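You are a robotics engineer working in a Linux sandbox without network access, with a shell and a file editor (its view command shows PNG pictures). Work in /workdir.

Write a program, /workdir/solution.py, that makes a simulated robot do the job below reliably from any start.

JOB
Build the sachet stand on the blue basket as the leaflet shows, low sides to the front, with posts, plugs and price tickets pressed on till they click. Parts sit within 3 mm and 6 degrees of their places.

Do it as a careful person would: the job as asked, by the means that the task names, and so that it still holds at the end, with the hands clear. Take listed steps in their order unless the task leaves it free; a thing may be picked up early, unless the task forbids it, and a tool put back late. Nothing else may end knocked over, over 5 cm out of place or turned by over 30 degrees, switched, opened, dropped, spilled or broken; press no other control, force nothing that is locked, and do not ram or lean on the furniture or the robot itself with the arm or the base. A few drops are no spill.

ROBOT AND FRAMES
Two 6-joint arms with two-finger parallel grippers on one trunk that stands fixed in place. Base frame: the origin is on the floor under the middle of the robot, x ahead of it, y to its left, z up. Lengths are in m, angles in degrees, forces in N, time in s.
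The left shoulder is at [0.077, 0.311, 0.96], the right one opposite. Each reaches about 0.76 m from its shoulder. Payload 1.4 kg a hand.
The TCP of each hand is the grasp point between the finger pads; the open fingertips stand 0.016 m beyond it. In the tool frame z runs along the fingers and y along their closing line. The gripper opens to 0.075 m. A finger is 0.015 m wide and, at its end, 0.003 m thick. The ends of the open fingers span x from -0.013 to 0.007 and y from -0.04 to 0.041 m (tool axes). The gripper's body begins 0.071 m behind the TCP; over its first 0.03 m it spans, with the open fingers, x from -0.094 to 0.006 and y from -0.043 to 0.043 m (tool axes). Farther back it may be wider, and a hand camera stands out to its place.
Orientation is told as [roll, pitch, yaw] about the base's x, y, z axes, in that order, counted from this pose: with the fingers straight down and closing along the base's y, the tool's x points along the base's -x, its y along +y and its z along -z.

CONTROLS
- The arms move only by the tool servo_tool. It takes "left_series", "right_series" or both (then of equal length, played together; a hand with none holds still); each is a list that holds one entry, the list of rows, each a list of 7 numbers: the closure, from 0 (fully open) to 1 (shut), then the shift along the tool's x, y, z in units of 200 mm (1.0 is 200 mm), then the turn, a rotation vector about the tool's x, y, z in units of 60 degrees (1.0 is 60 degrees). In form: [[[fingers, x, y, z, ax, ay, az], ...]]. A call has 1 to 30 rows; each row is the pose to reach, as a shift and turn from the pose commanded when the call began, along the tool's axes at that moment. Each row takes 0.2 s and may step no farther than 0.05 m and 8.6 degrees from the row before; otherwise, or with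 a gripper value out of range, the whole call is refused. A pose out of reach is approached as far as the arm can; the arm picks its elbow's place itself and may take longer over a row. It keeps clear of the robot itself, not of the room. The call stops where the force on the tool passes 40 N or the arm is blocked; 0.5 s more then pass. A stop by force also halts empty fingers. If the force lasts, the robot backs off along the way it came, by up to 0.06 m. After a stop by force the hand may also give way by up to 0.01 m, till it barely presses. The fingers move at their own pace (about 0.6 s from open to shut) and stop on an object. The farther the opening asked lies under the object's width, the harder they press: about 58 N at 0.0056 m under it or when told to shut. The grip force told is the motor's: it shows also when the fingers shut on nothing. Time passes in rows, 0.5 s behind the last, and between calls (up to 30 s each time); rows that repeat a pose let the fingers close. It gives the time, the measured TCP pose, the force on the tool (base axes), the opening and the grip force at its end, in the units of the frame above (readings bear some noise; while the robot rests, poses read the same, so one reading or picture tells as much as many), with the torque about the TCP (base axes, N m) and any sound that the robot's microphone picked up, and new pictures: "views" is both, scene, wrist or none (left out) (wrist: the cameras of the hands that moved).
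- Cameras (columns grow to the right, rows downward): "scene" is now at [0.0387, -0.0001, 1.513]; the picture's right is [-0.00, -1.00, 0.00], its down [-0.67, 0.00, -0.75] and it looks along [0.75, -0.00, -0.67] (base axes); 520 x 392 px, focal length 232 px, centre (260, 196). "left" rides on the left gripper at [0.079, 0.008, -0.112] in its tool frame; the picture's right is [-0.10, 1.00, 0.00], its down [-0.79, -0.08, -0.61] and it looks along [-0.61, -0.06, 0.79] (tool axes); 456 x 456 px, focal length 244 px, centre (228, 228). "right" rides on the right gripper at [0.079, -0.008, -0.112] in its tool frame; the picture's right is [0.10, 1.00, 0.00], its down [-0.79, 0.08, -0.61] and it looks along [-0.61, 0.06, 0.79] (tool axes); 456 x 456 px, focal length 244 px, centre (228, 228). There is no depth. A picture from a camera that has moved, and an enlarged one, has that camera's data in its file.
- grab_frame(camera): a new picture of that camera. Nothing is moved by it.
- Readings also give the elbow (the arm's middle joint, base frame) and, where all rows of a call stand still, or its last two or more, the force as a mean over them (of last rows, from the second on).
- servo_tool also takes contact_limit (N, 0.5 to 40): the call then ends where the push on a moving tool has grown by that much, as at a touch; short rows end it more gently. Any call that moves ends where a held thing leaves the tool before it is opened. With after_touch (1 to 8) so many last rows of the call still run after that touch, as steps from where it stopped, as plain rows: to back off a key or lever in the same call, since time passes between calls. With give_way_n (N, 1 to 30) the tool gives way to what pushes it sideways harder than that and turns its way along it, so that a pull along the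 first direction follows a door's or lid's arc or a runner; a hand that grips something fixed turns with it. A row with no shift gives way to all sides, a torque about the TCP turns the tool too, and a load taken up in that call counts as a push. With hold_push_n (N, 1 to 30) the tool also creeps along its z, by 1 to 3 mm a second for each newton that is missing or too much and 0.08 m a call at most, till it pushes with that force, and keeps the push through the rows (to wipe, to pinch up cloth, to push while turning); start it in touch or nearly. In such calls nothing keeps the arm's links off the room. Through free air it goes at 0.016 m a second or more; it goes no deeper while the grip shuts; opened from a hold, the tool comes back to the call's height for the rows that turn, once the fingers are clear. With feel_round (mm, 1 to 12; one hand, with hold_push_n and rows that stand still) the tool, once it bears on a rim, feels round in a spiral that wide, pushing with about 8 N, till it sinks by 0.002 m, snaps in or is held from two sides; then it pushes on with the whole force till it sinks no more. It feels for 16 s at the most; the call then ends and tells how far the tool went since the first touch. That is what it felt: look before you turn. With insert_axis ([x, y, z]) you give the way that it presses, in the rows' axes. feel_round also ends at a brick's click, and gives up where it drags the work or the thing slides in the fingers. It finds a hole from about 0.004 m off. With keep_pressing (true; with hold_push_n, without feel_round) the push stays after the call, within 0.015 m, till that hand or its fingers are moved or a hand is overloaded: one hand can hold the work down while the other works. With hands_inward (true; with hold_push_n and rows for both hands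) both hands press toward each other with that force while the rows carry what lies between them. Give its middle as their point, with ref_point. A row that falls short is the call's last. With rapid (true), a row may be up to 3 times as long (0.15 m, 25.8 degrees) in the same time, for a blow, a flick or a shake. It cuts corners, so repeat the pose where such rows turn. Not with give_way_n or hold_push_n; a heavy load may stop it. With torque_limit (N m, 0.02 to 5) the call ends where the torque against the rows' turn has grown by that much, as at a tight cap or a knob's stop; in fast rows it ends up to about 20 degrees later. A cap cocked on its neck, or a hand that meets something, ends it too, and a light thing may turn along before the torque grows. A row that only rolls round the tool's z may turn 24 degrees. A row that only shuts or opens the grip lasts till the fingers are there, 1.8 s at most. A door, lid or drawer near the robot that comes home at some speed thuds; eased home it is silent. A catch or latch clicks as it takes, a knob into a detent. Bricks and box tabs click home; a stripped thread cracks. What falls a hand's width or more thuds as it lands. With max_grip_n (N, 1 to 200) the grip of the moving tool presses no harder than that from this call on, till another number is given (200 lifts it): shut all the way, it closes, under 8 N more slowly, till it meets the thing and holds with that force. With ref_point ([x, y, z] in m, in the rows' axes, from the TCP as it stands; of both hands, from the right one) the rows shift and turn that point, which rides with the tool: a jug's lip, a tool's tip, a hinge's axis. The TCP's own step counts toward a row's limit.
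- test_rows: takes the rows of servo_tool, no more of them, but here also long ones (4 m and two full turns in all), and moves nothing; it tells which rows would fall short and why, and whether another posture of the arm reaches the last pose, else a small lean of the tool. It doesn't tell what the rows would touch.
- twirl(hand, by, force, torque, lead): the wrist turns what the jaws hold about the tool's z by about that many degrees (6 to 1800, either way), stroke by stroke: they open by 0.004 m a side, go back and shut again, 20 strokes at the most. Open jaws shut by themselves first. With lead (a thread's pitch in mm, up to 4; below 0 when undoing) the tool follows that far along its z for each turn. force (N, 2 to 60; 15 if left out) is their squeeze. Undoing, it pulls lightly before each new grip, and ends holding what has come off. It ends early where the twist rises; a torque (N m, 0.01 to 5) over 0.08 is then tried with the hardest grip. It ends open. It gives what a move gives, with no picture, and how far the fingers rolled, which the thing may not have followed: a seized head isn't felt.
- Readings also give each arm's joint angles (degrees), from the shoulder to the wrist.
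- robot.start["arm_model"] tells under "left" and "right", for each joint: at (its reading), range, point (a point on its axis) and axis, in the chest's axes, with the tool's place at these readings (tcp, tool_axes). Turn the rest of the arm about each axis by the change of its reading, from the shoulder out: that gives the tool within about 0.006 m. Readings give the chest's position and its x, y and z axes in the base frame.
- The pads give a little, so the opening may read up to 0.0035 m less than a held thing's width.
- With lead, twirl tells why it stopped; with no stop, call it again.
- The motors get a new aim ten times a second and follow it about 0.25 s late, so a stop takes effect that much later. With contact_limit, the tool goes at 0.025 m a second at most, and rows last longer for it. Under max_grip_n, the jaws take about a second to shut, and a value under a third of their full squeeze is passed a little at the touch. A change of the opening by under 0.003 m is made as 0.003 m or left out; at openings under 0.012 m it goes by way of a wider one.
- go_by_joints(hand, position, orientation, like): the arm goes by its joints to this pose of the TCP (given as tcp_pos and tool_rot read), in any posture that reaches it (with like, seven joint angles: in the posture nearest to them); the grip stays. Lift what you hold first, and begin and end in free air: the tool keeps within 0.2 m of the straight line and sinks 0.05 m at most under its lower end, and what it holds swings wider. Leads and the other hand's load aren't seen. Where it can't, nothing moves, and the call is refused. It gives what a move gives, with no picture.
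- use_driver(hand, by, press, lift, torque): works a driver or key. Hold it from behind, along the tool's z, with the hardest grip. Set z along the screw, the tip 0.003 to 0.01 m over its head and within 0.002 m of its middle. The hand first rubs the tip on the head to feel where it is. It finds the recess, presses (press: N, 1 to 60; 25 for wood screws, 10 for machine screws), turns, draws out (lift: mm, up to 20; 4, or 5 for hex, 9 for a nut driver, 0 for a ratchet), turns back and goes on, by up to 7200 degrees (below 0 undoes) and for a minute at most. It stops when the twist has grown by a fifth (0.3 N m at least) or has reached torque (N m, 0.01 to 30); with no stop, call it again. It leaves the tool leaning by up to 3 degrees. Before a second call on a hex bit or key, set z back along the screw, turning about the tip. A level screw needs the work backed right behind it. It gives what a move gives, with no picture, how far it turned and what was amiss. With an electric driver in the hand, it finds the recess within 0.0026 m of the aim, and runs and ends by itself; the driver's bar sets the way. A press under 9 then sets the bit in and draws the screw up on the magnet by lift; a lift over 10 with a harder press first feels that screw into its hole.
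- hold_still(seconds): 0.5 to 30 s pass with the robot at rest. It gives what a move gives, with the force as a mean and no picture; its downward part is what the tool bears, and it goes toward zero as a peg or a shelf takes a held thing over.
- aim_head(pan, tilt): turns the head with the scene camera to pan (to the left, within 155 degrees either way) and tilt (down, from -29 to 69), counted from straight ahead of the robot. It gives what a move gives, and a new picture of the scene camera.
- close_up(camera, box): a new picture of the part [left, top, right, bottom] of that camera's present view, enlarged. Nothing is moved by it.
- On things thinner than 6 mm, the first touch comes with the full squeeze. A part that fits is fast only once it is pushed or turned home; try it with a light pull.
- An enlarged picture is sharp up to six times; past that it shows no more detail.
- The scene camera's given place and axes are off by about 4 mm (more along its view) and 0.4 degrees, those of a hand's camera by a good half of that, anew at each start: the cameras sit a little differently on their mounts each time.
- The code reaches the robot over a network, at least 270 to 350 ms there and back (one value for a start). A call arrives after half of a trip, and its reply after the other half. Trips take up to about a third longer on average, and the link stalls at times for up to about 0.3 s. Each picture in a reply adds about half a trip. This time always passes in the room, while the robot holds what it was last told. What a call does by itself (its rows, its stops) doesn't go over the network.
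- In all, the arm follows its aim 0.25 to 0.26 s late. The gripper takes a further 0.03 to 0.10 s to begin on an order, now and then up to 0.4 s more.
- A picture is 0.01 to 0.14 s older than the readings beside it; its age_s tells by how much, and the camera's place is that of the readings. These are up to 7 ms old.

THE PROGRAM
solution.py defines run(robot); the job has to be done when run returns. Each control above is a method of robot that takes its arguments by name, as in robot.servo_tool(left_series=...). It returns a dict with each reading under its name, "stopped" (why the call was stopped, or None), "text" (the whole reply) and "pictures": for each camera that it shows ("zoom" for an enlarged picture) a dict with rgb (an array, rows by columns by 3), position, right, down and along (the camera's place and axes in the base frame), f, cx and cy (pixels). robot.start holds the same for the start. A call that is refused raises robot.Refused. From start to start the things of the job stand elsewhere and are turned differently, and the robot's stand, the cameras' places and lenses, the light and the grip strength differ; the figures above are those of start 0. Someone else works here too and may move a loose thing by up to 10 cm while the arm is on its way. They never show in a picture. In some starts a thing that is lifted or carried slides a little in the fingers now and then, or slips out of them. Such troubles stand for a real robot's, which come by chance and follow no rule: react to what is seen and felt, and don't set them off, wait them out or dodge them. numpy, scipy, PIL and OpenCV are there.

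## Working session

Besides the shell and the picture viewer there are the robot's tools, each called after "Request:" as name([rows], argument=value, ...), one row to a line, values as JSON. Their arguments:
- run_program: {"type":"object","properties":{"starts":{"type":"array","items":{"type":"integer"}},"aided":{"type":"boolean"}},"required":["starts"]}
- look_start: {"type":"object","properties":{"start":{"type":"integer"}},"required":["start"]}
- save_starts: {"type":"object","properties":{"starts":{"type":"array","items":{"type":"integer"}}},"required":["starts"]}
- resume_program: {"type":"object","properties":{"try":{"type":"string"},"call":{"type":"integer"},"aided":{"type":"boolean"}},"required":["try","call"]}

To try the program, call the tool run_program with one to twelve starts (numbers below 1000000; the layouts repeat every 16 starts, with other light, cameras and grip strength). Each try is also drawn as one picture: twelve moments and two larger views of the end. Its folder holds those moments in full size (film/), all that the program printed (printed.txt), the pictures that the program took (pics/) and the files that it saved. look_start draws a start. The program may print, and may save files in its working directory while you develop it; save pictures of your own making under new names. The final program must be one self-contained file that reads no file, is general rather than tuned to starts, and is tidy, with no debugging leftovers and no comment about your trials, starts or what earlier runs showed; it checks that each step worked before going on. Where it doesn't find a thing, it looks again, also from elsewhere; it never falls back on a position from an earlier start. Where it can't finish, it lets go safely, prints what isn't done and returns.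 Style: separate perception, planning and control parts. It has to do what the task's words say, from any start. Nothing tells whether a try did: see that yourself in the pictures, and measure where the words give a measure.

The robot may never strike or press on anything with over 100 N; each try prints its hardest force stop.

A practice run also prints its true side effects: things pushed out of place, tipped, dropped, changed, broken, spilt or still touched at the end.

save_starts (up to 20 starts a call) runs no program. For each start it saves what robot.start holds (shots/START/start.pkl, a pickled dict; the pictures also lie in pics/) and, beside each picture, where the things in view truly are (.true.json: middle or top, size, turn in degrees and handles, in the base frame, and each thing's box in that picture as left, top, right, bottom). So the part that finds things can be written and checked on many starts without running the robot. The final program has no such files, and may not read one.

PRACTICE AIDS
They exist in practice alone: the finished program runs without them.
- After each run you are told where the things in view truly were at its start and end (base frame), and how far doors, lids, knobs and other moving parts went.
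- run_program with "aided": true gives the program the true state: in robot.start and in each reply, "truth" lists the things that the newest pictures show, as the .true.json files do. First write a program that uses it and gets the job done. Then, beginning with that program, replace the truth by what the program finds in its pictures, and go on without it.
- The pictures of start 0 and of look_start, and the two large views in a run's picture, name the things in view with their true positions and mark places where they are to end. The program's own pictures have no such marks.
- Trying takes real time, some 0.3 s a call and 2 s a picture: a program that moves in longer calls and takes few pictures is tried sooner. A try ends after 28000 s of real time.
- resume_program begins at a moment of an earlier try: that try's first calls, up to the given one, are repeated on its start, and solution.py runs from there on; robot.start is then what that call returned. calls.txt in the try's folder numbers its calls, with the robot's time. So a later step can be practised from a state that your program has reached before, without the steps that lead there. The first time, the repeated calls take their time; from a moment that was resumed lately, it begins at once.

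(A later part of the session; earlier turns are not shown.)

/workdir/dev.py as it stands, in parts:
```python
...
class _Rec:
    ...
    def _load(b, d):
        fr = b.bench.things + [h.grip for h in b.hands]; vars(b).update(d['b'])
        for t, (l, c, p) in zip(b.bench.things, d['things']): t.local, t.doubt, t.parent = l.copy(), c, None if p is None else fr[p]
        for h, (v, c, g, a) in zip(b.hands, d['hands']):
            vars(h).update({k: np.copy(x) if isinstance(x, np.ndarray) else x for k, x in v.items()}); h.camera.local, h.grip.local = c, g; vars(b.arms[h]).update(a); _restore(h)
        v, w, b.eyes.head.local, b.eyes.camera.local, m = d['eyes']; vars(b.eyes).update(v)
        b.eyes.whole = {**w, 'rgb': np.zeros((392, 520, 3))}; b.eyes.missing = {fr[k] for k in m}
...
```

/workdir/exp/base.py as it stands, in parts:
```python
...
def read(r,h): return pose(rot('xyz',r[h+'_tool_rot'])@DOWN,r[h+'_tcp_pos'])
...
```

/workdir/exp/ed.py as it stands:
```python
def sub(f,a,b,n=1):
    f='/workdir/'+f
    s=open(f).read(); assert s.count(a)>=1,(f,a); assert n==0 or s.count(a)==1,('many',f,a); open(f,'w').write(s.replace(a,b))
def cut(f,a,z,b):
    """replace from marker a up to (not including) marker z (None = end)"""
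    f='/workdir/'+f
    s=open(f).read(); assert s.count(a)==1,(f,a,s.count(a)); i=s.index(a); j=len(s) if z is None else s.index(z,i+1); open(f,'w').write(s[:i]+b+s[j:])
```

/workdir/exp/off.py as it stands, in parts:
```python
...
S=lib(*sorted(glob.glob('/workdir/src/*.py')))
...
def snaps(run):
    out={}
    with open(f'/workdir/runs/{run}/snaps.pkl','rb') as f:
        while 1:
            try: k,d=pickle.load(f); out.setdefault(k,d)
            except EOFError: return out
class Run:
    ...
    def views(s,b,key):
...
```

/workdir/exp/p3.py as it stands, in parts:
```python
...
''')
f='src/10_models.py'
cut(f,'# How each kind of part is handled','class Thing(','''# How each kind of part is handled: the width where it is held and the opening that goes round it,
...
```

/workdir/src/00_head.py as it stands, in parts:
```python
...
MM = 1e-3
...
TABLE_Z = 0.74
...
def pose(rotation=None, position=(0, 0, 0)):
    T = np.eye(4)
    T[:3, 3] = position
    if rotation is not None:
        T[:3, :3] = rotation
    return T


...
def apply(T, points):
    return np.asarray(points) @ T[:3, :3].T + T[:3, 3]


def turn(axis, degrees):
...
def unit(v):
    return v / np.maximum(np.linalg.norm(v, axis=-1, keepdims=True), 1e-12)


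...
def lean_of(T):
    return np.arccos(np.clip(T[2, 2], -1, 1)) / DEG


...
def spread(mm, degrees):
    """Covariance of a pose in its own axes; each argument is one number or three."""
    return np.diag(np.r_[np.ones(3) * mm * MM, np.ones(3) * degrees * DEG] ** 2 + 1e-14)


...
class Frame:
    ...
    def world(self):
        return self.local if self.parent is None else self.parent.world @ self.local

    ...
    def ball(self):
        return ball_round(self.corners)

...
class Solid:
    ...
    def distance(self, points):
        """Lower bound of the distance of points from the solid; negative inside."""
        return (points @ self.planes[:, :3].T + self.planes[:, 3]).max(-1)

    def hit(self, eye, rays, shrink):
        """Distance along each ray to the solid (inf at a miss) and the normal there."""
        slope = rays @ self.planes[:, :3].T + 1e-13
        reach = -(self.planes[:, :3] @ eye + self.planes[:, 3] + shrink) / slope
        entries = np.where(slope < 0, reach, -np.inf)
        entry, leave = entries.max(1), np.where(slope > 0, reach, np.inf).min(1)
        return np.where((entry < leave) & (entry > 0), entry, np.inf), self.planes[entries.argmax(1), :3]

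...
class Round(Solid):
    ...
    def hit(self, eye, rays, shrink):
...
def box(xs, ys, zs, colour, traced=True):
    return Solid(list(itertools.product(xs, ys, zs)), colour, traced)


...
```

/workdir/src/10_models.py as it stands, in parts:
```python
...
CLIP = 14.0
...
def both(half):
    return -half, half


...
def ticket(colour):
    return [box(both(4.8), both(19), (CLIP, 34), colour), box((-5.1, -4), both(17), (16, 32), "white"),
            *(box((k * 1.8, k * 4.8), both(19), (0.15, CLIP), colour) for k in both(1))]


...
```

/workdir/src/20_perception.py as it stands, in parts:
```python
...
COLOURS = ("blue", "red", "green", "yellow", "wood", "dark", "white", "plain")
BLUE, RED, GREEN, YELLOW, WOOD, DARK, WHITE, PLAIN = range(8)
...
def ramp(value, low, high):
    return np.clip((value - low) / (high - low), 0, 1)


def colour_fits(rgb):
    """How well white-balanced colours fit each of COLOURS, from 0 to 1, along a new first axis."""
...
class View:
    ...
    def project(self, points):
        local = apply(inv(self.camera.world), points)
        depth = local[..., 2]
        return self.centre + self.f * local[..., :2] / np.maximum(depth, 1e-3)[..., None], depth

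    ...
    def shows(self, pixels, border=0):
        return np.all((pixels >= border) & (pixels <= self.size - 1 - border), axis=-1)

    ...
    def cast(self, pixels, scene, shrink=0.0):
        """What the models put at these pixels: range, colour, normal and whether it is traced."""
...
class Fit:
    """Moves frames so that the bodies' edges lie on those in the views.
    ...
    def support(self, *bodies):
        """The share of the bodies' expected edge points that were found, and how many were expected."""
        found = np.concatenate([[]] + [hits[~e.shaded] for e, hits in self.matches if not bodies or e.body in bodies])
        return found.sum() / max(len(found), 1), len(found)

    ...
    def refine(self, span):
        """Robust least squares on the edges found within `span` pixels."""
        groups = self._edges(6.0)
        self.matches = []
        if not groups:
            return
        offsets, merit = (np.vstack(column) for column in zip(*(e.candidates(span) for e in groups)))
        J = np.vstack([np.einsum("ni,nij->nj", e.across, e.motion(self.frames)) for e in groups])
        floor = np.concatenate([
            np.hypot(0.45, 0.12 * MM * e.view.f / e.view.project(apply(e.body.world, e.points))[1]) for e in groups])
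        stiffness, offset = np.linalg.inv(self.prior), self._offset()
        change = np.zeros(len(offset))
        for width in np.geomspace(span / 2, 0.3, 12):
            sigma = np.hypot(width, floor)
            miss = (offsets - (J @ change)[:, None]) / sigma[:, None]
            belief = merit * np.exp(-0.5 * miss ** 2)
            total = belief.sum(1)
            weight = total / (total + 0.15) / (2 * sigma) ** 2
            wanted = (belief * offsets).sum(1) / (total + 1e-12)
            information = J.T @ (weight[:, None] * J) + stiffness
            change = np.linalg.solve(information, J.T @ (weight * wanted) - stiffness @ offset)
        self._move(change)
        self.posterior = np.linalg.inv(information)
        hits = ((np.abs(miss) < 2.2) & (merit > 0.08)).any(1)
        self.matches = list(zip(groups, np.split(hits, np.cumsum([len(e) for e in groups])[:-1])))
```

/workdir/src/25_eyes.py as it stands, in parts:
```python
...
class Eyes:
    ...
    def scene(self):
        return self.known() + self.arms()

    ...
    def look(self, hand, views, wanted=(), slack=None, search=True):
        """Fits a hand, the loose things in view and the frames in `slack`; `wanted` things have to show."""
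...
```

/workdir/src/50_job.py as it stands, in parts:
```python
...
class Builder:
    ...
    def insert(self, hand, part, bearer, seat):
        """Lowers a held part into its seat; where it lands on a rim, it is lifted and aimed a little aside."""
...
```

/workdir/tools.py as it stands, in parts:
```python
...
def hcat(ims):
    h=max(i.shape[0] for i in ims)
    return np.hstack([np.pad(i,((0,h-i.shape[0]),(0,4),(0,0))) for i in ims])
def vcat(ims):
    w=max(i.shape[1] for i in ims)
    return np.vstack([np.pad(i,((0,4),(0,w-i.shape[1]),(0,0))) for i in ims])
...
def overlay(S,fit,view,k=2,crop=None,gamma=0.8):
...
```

View /tmp/m.png

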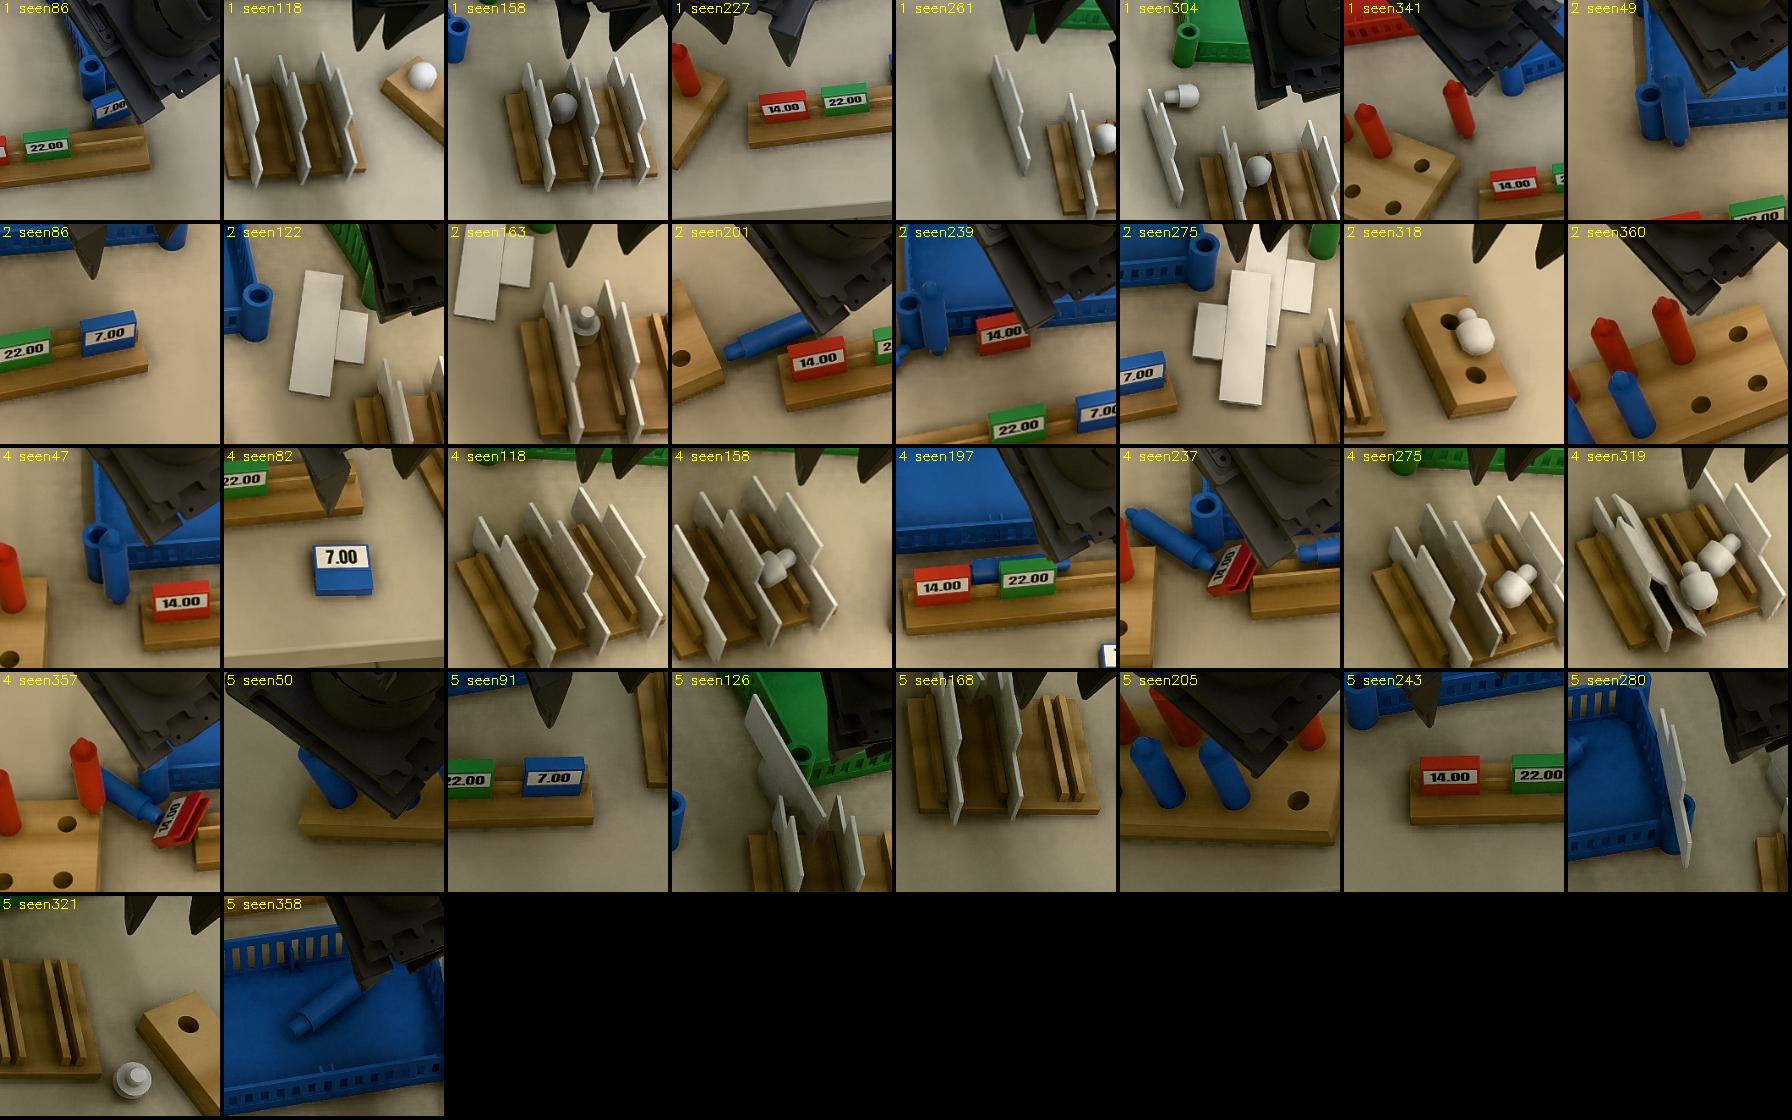

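```bash
cd /workdir && cat > exp/drops.py <<'E'
from off import *
import re
def cases(runs=('020_start1','020_start2','020_start4','020_start5')):
    for run in runs:
        R=Run(run); txt=open(f'/workdir/runs/{run}/printed.txt').read()
        drops=[(m[0],int(m[1])) for m in re.findall(r'=== drop (\w+ \w+) (\d+)',txt)]
        keys=list(R.snaps)
        for i,key in enumerate(keys):
            if not key.startswith('seen'): continue
            dk=[k for k in keys[:i] if k.startswith('drop')][-1]
            def mk(k,key=key):
                b=S.Builder(types.SimpleNamespace(start=R.start))
                for name,c in drops:
                    if c<R.snaps[key]['call']:
                        part=[t for t in b.bench.things if t.name==name][0]; b.bench.things.remove(part)
                S._load(b,R.snaps[k]); part.parent=None; return b,part
            yield R,dk,key,mk
E
cat > exp/t55.py <<'E'
from drops import *
ims=[]
for R,dk,key,mk in cases():
    b,part=mk(key)
    if part.colour!='white': continue
    h,V=R.views(b,key)
    row=[]
    for v in V[-2:]:
        rgb=cv2.GaussianBlur(v.rgb,(0,0),1); t=rgb.sum(-1)+20; c=(rgb[...,0]-rgb[...,2])/t
        m=S.ramp(c,.075,.045)*S.colour_fits(rgb)[S.WHITE]
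        row+=[cv2.resize(np.clip(v.rgb,0,255).astype(np.uint8)[:,:,::-1],(150,150),interpolation=cv2.INTER_AREA),cv2.resize(np.dstack([m*255]*3).astype(np.uint8),(150,150),interpolation=cv2.INTER_AREA)]
    ims.append(hcat(row))
cv2.imwrite('/tmp/m.png',vcat([hcat(ims[k:k+3]) for k in range(0,len(ims),3)]))
E
./py exp/t55.py
```

```text
(no output)
```

View /tmp/m.png

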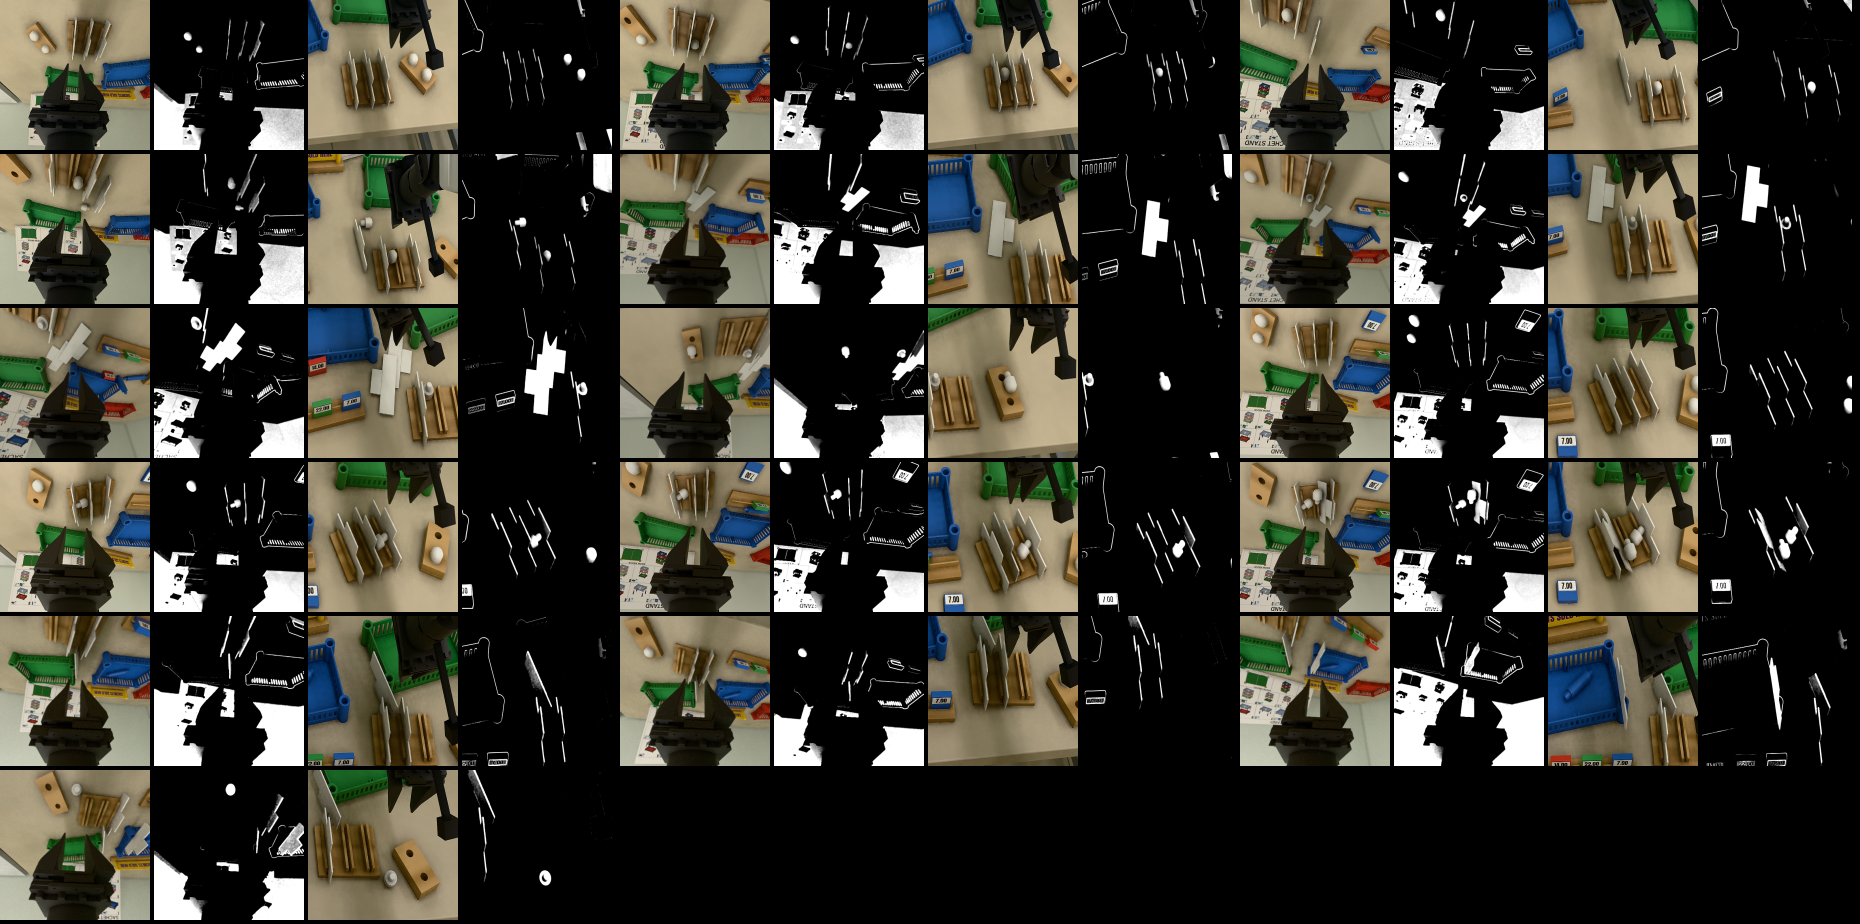

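```bash
cd /workdir && cat > src/22_fallen.py <<'E'
class Stray:
    """The patches of a part's colour in a view that the known things do not account for."""

    def __init__(self, view, part, scene):
        self.view = view
        rgb = cv2.GaussianBlur(view.rgb, (0, 0), 0.8)
        fits, colour = colour_fits(rgb), COLOURS.index(part.colour)
        mask = fits[colour] > 0.5
        if colour == WHITE:
            mask &= rgb[..., 0] - rgb[..., 2] < 0.06 * (rgb.sum(-1) + 20)
            mask &= cv2.dilate(fits[BLUE], np.ones((7, 7))) < 0.5
        pixels = np.dstack(np.meshgrid(*map(np.arange, view.size))).reshape(-1, 2)
        reach, colours = view.cast(pixels, scene)[:2]
        rays, eye = view.rays(pixels), view.camera.world[:3, 3]
        reach = np.minimum(reach, (TABLE_Z - eye[2]) / np.minimum(rays[:, 2], -1e-3))
        self.ground = (eye + reach[:, None] * rays).reshape(*mask.shape, 3)
        self.veiled = cv2.dilate(np.isin(colours, (colour, DARK)).reshape(mask.shape) * 1.0, np.ones((5, 5))) > 0
        mask &= ~self.veiled & np.all(np.abs(self.ground[..., :2] - (0.6, 0)) < (0.26, 0.62), axis=-1)
        self.mask = mask.astype(np.uint8)
        self.gaps = cv2.distanceTransform(1 - self.mask, cv2.DIST_L2, 3)

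    def spots(self, size):
        """Area and place of each patch that is no longer than `size`."""
        count, labels = cv2.connectedComponents(cv2.dilate(self.mask, np.ones((9, 9))))
        for label in range(1, count):
            at = np.argwhere((labels == label) & (self.mask > 0))
            place = np.median(self.ground[tuple(at.T)], axis=0)
            scale = self.view.project(place)[1] / self.view.f
            if len(at) * scale ** 2 > (7 * MM) ** 2 and np.ptp(at, axis=0).max() * scale < size:
                yield len(at) * scale ** 2, place + 15 * MM * unit(self.view.camera.world[:3, 3] - place)

    def favour(self, points, tolerance):
        """From 1 for points that show on a patch to -1 for those that plainly do not."""
        pixels, depth = self.view.project(points)
        column, row = np.moveaxis(np.clip(pixels + 0.5, 0, self.view.size - 1).astype(np.int32), -1, 0)
        favour = 1 - 2 * np.minimum(self.gaps[row, column] * depth / (self.view.f * tolerance), 1)
        return np.where(self.veiled[row, column], -0.15, favour) * self.view.shows(pixels)


def facets(part, count=400):
    """Points and normals spread evenly over the faces that show a part's colour."""
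    random = np.random.default_rng(0)
    hulls = [ConvexHull(solid.corners) for solid in part.solids if solid.colour == part.colour]
    corners = np.vstack([hull.points[hull.simplices] for hull in hulls])
    area = np.linalg.norm(np.cross(corners[:, 1] - corners[:, 0], corners[:, 2] - corners[:, 0]), axis=1)
    picks = np.searchsorted(np.cumsum(area), (np.arange(count) + 0.5) / count * area.sum())
    points = np.einsum("nk,nkj->nj", random.dirichlet((1, 1, 1), count), corners[picks])
    normals = np.vstack([hull.equations[:, :3] for hull in hulls])[picks]
    bare = np.min([solid.distance(points + 0.2 * MM * normals) for solid in part.solids], axis=0) > 0
    return points[bare], normals[bare]


def likely_poses(part, strays, place, kept=40):
    """Poses near a place at which a part covers the stray patches, the best first.

    A white part stands out from the table only where it faces upward.
    """
    random, (points, normals) = np.random.default_rng(0), facets(part)
    points = points - part.ball[0]

    def merit(turns, centres, tolerance):
        at, facing = points @ turns.transpose(0, 2, 1) + centres[:, None], normals @ turns.transpose(0, 2, 1)
        lit = ramp(facing[..., 2], 0.0, 0.5) if part.colour == "white" else 1.0
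        total = -np.maximum(TABLE_Z - tolerance - at[..., 2].min(1), 0) / MM
        for stray in strays:
            shown = np.maximum(facing @ unit(stray.view.camera.world[:3, 3] - centres)[..., None], 0)[..., 0]
            total += (lit * shown * stray.favour(at, tolerance)).sum(1)
        return total

    lying = [turn(axis, angle) for axis in "xy" for angle in (0, 90, 180, 270)]
    turns = np.vstack([[turn("z", yaw) @ side for yaw in range(0, 360, 6) for side in lying] * 20,
                       Rotation.random(6000, random).as_matrix()])
    centres = place + random.normal(size=(len(turns), 3)) * (5 * MM + 0.12 * part.ball[1])
    best = np.argsort(-merit(turns, centres, 8 * MM))[:kept]
    for tolerance in np.geomspace(8 * MM, 1.5 * MM, 10):
        steps = random.normal(size=(kept * 50, 6)) * 0.4 * tolerance
        steps[::50] = 0
        turns = Rotation.from_rotvec(steps[:, 3:] * 1.5 / part.ball[1]).as_matrix() @ np.repeat(turns[best], 50, axis=0)
        centres = np.repeat(centres[best], 50, axis=0) + steps[:, :3]
        merits = merit(turns, centres, tolerance)
        best = 50 * np.arange(kept) + merits.reshape(kept, 50).argmax(1)
    return [pose(turns[k], centres[k] - turns[k] @ part.ball[0]) for k in best[np.argsort(-merits[best])]]


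E
cat > /tmp/e.py <<'E'
import sys; sys.path.insert(0,'/workdir/exp')
from ed import *
sub('src/10_models.py','''    return [box(both(4.8), both(19), (CLIP, 34), colour), box((-5.1, -4), both(17), (16, 32), "white"),
''','''    return [box(both(4.8), both(19), (CLIP, 34), colour), box(both(5.1), both(17), (16, 32), "white"),
''')
E
./py /tmp/e.py
cat > exp/t56.py <<'E'
from drops import *
ims=[]
for R,dk,key,mk in cases():
    tag=R.run[-1]+key[4:]
    if len(sys.argv)>1 and tag not in sys.argv[1:]: continue
    b,part=mk(key); h,V=R.views(b,key); V=V[-2:]
    t0=time.time()
    try: b.eyes.look(h,V)
    except S.Trouble as e: print(e)
    st=[S.Stray(v,part,b.eyes.scene()) for v in V]
    mid=st[1].ground[196,260]
    sp=sorted(st[1].spots(2.5*part.ball[1]),key=lambda s:np.linalg.norm(s[1]-mid))
    t1=time.time()
    if not sp: print(tag,part.name,'no spot'); continue
    P=S.likely_poses(part,st,sp[0][1]); t2=time.time(); res=[]
    for k,T in enumerate(P[:10]):
        part.local=T
        fit=S.Fit(V,[part],b.eyes.scene()+[part],{part:S.spread(2,5)}).run(False)
        res.append((fit.support()[0],-k,fit.support()[1],part.local,fit))
    s,k,n,part.local,fit=max(res)
    print(tag,part.name,len(sp),'%.1f %.1f %.1f'%(t1-t0,t2-t1,time.time()-t2),np.round([r[0] for r in res],2),n,np.round(S.apply(part.world,part.ball[0])*1e3),'%.0f'%S.lean_of(part.world))
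    row=[]
    for v in V:
        c=v.project(S.apply(part.world,part.ball[0]))[0]; r=max(30,1.2*part.ball[1]*v.f/v.project(part.world[:3,3])[1]); c=np.clip(c,r,v.size-r)
        row.append(cv2.resize(overlay(S,fit,v,80/r,(*(c-r),*(c+r))),(158,158)))
    im=hcat(row); cv2.putText(im,'%s %.2f'%(tag,s),(2,12),0,.45,(0,255,255),1); ims.append(im)
cv2.imwrite('/tmp/m.png',vcat([hcat(ims[k:k+6]) for k in range(0,len(ims),6)]))
E
./py exp/t56.py
```

```text
186 blue ticket 1 2.6 3.2 0.4 [0.96 0.96 0.96 0.96 0.73 0.94 0.82 0.96 0.96 0.96] 51 [507.  -9. 757.] 0
1118 white divider 3 1.8 4.0 0.3 [0.99 0.99 0.98 0.99 0.75 0.99 0.99 0.99 0.99 0.76] 102 [ 485. -313.  774.] 1
1158 white plug 3 1.8 2.8 0.3 [0.59 0.66 0.58 0.56 0.5  0.61 0.62 0.28 0.49 0.53] 41 [ 504. -260.  762.] 32
1227 red ticket 1 1.7 2.9 0.4 [0.7  0.67 0.63 0.68 0.62 0.67 0.58 0.56 0.6  0.61] 56 [462. 100. 768.] 174
1261 white divider 4 1.5 3.7 0.3 [0.98 0.98 0.97 0.98 0.98 0.97 0.97 0.98 0.98 0.98] 121 [ 540. -182.  766.] 1
1304 white plug 2 1.5 2.4 0.3 [0.88 0.57 0.56 0.8  0.83 0.78 0.6  0.86 0.52 0.53] 52 [ 498. -258.  772.] 168
1341 red post 2 1.5 3.5 0.3 [1.   1.   1.   0.97 0.89 0.91 0.91 1.   0.91 1.  ] 74 [535. 147. 781.] 0
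249 blue post 1 1.8 3.1 0.4 [0.94 1.   1.   0.97 0.95 0.95 0.89 1.   0.78 1.  ] 37 [569.  34. 779.] 1
286 blue ticket 2 2.5 3.1 0.4 [0.63 0.64 0.65 0.56 0.58 0.55 0.6  0.66 0.64 0.66] 59 [485. -79. 771.] 172
2122 white divider 1 3.4 7.0 0.8 [0.99 0.99 0.99 0.99 0.99 0.99 0.99 0.99 0.99 0.99] 164 [ 576. -197.  743.] 89
2163 white plug 1 3.2 3.3 0.5 [0.67 0.66 0.75 0.68 0.76 0.76 0.74 0.69 0.66 0.73] 34 [ 499. -242.  766.] 147
2201 blue post 2 1.9 3.2 0.3 [0.93 0.87 0.99 0.95 0.95 0.97 0.65 0.95 0.93 0.73] 76 [507.  65. 750.] 90
2239 red ticket 1 1.6 2.6 0.4 [0.97 0.96 0.96 0.97 0.97 0.96 0.96 0.97 0.96 0.96] 77 [567. -16. 758.] 0
2275 white divider 2 2.3 5.5 0.5 [0.47 0.51 0.47 0.59 0.58 0.5  0.97 0.97 0.43 0.97] 184 [ 533. -155.  745.] 90
2318 white plug 3 1.7 2.6 0.3 [0.52 0.56 0.61 0.51 0.54 0.49 0.48 0.68 0.59 0.51] 66 [ 473. -390.  775.] 117
2360 red post no spot
447 blue post 1 2.2 3.5 0.4 [0.96 1.   1.   0.96 0.92 0.86 0.85 0.84 1.   0.94] 51 [511.  14. 781.] 0
482 blue ticket 1 1.9 2.7 0.3 [0.74 0.72 0.74 0.72 0.74 0.71 0.74 0.74 0.71 0.71] 93 [ 426. -150.  745.] 87
4118 white divider 3 1.9 4.1 0.5 [1.   1.   0.67 1.   1.   1.   0.98 1.   1.   0.99] 92 [ 511. -320.  773.] 0
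4158 white plug 3 2.3 3.2 0.3 [0.56 0.62 0.64 0.56 0.68 0.75 0.59 0.62 0.58 0.54] 57 [ 496. -306.  768.] 98
4197 blue post 3 1.8 3.4 0.4 [0.36 0.41 0.43 0.31 0.42 0.33 0.47 0.42 0.47 0.34] 38 [513. -54. 765.] 117
4237 red ticket 1 1.7 2.7 0.4 [0.33 0.33 0.21 0.26 0.27 0.32 0.21 0.31 0.25 0.22] 69 [501.  11. 759.] 109
4275 white divider 6 1.6 3.6 0.3 [0.76 0.77 0.75 0.81 0.68 0.74 0.63 0.62 0.53 0.34] 103 [ 515. -322.  771.] 5
4319 white plug 2 1.4 2.4 0.4 [0.71 0.6  0.61 0.44 0.5  0.57 0.47 0.37 0.45 0.45] 41 [ 558. -317.  760.] 35
4357 red post 2 1.5 3.5 0.7 [0.83 1.   0.82 1.   1.   0.8  1.   0.8  0.79 0.82] 101 [512.  66. 802.] 0
550 blue post no spot
591 blue ticket 1 1.7 3.5 0.4 [0.71 0.7  0.72 0.67 0.7  0.7  0.65 0.67 0.76 0.68] 66 [ 467. -135.  769.] 180
5126 white divider 2 1.8 3.8 0.4 [0.72 0.67 0.75 0.7  0.75 0.68 0.73 0.74 0.64 0.7 ] 107 [ 603. -241.  767.] 172
5168 white plug no spot
5205 blue post 1 1.5 3.0 0.3 [0.89 1.   0.91 1.   1.   1.   0.95 0.79 0.95 0.51] 50 [444. 208. 789.] 0
5243 red ticket 1 1.4 3.0 0.4 [0.74 0.73 0.75 0.75 0.76 0.57 0.73 0.8  0.76 0.71] 83 [472. -19. 766.] 171
5280 white divider 2 1.5 3.5 0.3 [0.6  0.56 0.52 0.52 0.48 0.54 0.58 0.55 0.49 0.29] 95 [ 576. -149.  779.] 174
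5321 white plug 1 1.2 2.3 0.2 [0.81 0.83 0.94 0.75 0.83 0.85 0.83 0.89 0.86 0.84] 63 [ 444. -335.  762.] 138
5358 red post 1 1.5 3.2 0.3 [0.48 0.27 0.24 0.23 0.56 0.53 0.26 0.48 0.47 0.53] 32 [467. -37. 768.] 63
```

View /tmp/m.png

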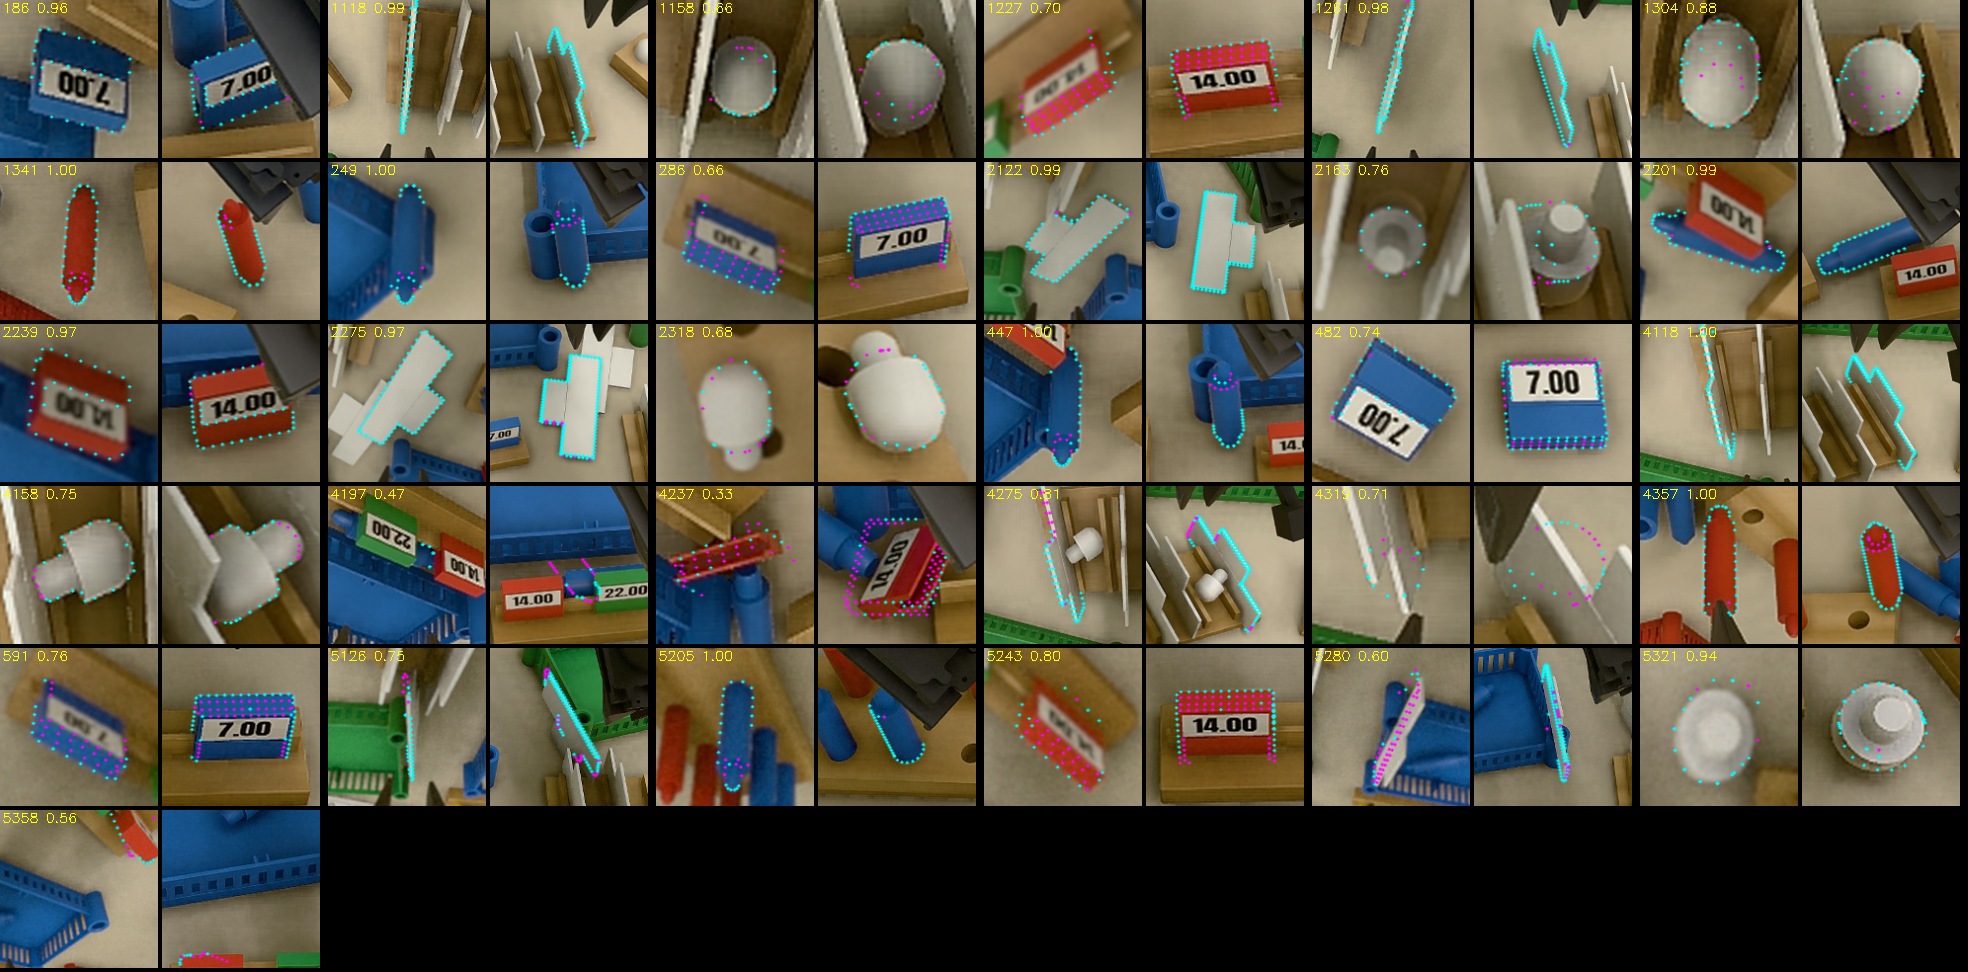

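```bash
cd /workdir && cat > src/22_fallen.py <<'E'
class Patches:
    """The patches of a part's colour in a view that the known things do not account for."""

    def __init__(self, view, part, scene):
        self.view, self.eye = view, view.camera.world[:3, 3]
        rgb = cv2.GaussianBlur(view.rgb, (0, 0), 0.8)
        fits, colour = colour_fits(rgb), COLOURS.index(part.colour)
        mask = fits[colour] > 0.5
        if colour == WHITE:
            mask &= rgb[..., 0] - rgb[..., 2] < 0.065 * (rgb.sum(-1) + 20)
            mask &= cv2.dilate(fits[BLUE], np.ones((7, 7))) < 0.5
        pixels = np.dstack(np.meshgrid(*map(np.arange, view.size))).reshape(-1, 2)
        rays = view.rays(pixels).reshape(rgb.shape)
        reach, colours = (found.reshape(mask.shape) for found in view.cast(pixels, scene)[:2])
        reach = np.minimum(reach, (TABLE_Z - self.eye[2]) / np.minimum(rays[..., 2], -1e-3))
        self.ground = self.eye + reach[..., None] * rays
        self.depth = view.project(self.ground)[1]
        self.depth[cv2.dilate(np.isin(colours, (colour, DARK)) * 1.0, np.ones((5, 5))) > 0] = 0
        mask &= (self.depth > 0) & np.all(np.abs(self.ground[..., :2] - (0.6, 0)) < (0.26, 0.62), axis=-1)
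        self.mask = mask.astype(np.uint8)
        self.gaps = cv2.distanceTransform(1 - self.mask, cv2.DIST_L2, 3)

    def spots(self, size):
        """Area and place of each patch that is no longer than `size`."""
        count, labels = cv2.connectedComponents(cv2.dilate(self.mask, np.ones((9, 9))))
        for label in range(1, count):
            at = np.argwhere((labels == label) & (self.mask > 0))
            place = np.median(self.ground[tuple(at.T)], axis=0)
            scale = self.view.project(place)[1] / self.view.f
            if len(at) * scale ** 2 > (7 * MM) ** 2 and np.ptp(at, axis=0).max() * scale < size:
                yield len(at) * scale ** 2, place + 15 * MM * unit(self.eye - place)

    def favour(self, points, tolerance):
        """From 1 for points that show on a patch to -1 for those that should and do not."""
        pixels, depth = self.view.project(points)
        column, row = np.moveaxis(np.clip(pixels + 0.5, 0, self.view.size - 1).astype(np.int32), -1, 0)
        favour = 1 - 2 * np.minimum(self.gaps[row, column] * depth / (self.view.f * tolerance), 1)
        return np.where(depth - tolerance > self.depth[row, column], -0.15, favour) * self.view.shows(pixels)


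class Silhouette:
    """Points on the faces that have a part's colour, and how much of each shows from each direction."""

    def __init__(self, part, count=400):
        random = np.random.default_rng(0)
        hulls = [ConvexHull(solid.corners) for solid in part.solids if solid.colour == part.colour]
        corners = np.vstack([hull.points[hull.simplices] for hull in hulls])
        area = np.linalg.norm(np.cross(corners[:, 1] - corners[:, 0], corners[:, 2] - corners[:, 0]), axis=1)
        picks = np.searchsorted(np.cumsum(area), (np.arange(count) + 0.5) / count * area.sum())
        self.part = part
        self.normals = np.vstack([hull.equations[:, :3] for hull in hulls])[picks]
        self.points = np.einsum("nk,nkj->nj", random.dirichlet((1, 1, 1), count), corners[picks])
        self.directions = unit(random.normal(size=(1000, 3)))
        self.shown = np.maximum(self.directions @ self.normals.T, 0)
        for shown, eye in zip(self.shown, self.directions):
            rays = self.points - eye
            reach = np.min([solid.hit(eye, unit(rays), 0.02 * MM)[0] for solid in part.solids], axis=0)
            shown *= reach > np.linalg.norm(rays, axis=1)

    def merit(self, patches, turns, centres, tolerance):
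        """How well poses cover the patches. A white part stands out from the table only where it faces upward."""
        points = (self.points - self.part.ball[0]) @ turns.transpose(0, 2, 1) + centres[:, None]
        least = -ramp(turns[:, 2] @ self.normals.T, 0.0, 0.6) if self.part.colour == "white" else -1
        total = -np.maximum(TABLE_Z - tolerance - points[..., 2].min(1), 0) / MM
        for seen in patches:
            direction = (np.einsum("ni,nij->nj", seen.eye - centres, turns) @ self.directions.T).argmax(1)
            total += (self.shown[direction] * np.maximum(seen.favour(points, tolerance), least)).sum(1)
        return total

    def likely_poses(self, patches, place, kept=40, trials=50):
        """Poses near a place at which the part covers the patches, each with its share of the best merit."""
        random, (middle, radius) = np.random.default_rng(0), self.part.ball
        sides = [turn(axis, angle) for axis in "xy" for angle in (0, 90, 180, 270)]
        turns = np.vstack([[turn("z", yaw) @ side for yaw in range(0, 360, 6) for side in sides] * 20,
                           Rotation.random(6000, random).as_matrix()])
        centres = place + random.normal(size=(len(turns), 3)) * (3 * MM + 0.2 * radius)
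        centres += random.uniform(-0.01, 0.04, (len(turns), 1)) * unit(patches[0].eye - place)
        best = np.argsort(-self.merit(patches, turns, centres, 8 * MM))[:kept]
        for tolerance in np.geomspace(8 * MM, 1.5 * MM, 12):
            steps = random.normal(size=(kept * trials, 6)) * 0.4 * tolerance
            steps[::trials] = 0
            turns = Rotation.from_rotvec(steps[:, 3:] * 1.5 / radius).as_matrix() @ turns[best.repeat(trials)]
            centres = centres[best.repeat(trials)] + steps[:, :3]
            merit = self.merit(patches, turns, centres, tolerance)
            best = trials * np.arange(kept) + merit.reshape(kept, trials).argmax(1)
        return [(merit[k] / max(merit.max(), 1), pose(turns[k], centres[k] - turns[k] @ middle)) for k in best]


E
cat > /tmp/e.py <<'E'
import sys; sys.path.insert(0,'/workdir/exp')
from ed import *
f='exp/t56.py'
sub(f,'S.Stray(','S.Patches(')
sub(f,'S.likely_poses(part,st,sp[0][1])','sorted(S.Silhouette(part).likely_poses(st[::-1],sp[0][1]),key=lambda a:-a[0])')
sub(f,'for k,T in enumerate(P[:10])','for k,(m,T) in enumerate(P)')
sub(f,'res.append((fit.support()[0],-k,','res.append((fit.support()[0]+m,fit.support()[0],k,')
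sub(f,'s,k,n,part.local,fit=max(res)','m,s,k,n,part.local,fit=max(res)')
sub(f,'np.round([r[0] for r in res],2)',"'%.2f %.2f'%(m-s,s),k")
E
./py /tmp/e.py; ./py exp/t56.py
```

```text
186 blue ticket 1 1.8 4.1 1.3 0.98 0.96 1 51 [507.  -9. 757.] 0
1118 white divider 3 1.5 4.0 1.2 0.92 0.99 1 102 [ 485. -313.  775.] 1
1158 white plug 2 1.4 4.1 1.1 0.98 0.69 1 39 [ 503. -259.  763.] 24
1227 red ticket 1 1.5 4.0 1.1 1.00 0.94 0 87 [463. 100. 769.] 1
1261 white divider 4 1.3 4.0 1.0 1.00 0.97 0 121 [ 540. -182.  767.] 1
1304 white plug 1 1.3 4.2 1.1 1.00 0.77 1 52 [ 499. -258.  771.] 139
1341 red post 2 1.5 4.1 1.1 0.83 1.00 12 75 [535. 147. 780.] 1
249 blue post 1 1.9 4.4 1.5 0.72 1.00 9 35 [569.  34. 779.] 0
286 blue ticket 2 1.7 4.3 1.3 1.00 0.83 0 100 [488. -80. 769.] 1
2122 white divider 1 1.6 4.1 1.3 1.00 0.99 1 167 [ 576. -197.  743.] 89
2163 white plug 2 1.5 4.2 1.1 1.00 0.73 1 44 [ 501. -242.  764.] 153
2201 blue post 2 1.6 4.2 1.2 0.98 0.95 2 81 [507.  65. 750.] 92
2239 red ticket 1 1.5 4.1 1.5 1.00 0.97 1 78 [567. -16. 758.] 0
2275 white divider 3 1.5 4.5 1.2 1.00 0.98 0 172 [ 533. -155.  745.] 92
2318 white plug 3 1.2 4.5 1.0 0.99 0.59 6 51 [ 473. -391.  776.] 157
2360 red post no spot
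447 blue post 1 1.8 4.4 1.3 0.62 0.96 15 54 [511.  14. 781.] 1
482 blue ticket 1 1.8 4.0 1.2 1.00 0.74 0 94 [ 426. -150.  745.] 89
4118 white divider 3 1.6 4.1 1.5 1.00 1.00 0 92 [ 511. -320.  774.] 0
4158 white plug 3 1.5 4.4 1.1 0.99 0.67 3 43 [ 491. -301.  773.] 150
4197 blue post 3 1.7 4.4 1.4 0.82 0.75 14 44 [496. -60. 769.] 147
4237 red ticket 1 1.6 4.4 1.5 0.99 0.95 3 44 [501.   7. 755.] 134
4275 white divider 4 1.6 4.4 1.9 1.00 0.36 0 107 [ 502. -299.  769.] 175
4319 white plug 1 1.4 4.6 1.0 1.00 0.70 0 66 [ 436. -152.  757.] 148
4357 red post 2 1.6 5.7 1.8 0.87 1.00 35 103 [512.  67. 801.] 0
550 blue post no spot
591 blue ticket 1 2.6 5.6 1.2 1.00 0.95 0 103 [ 467. -135.  769.] 1
5126 white divider 2 1.7 4.3 1.7 0.99 0.64 1 131 [ 611. -236.  764.] 179
5168 white plug no spot
5205 blue post 1 1.3 4.4 1.5 0.65 1.00 28 52 [444. 208. 789.] 0
5243 red ticket 1 1.4 4.2 1.5 1.00 0.98 0 110 [473. -19. 769.] 1
5280 white divider 3 1.7 4.3 1.6 1.00 0.94 0 133 [ 570. -147.  810.] 1
5321 white plug 1 1.3 4.5 1.0 1.00 1.00 1 59 [ 448. -336.  758.] 158
5358 red post 1 2.0 5.7 1.7 1.00 0.62 0 34 [472.   2. 768.] 129
```

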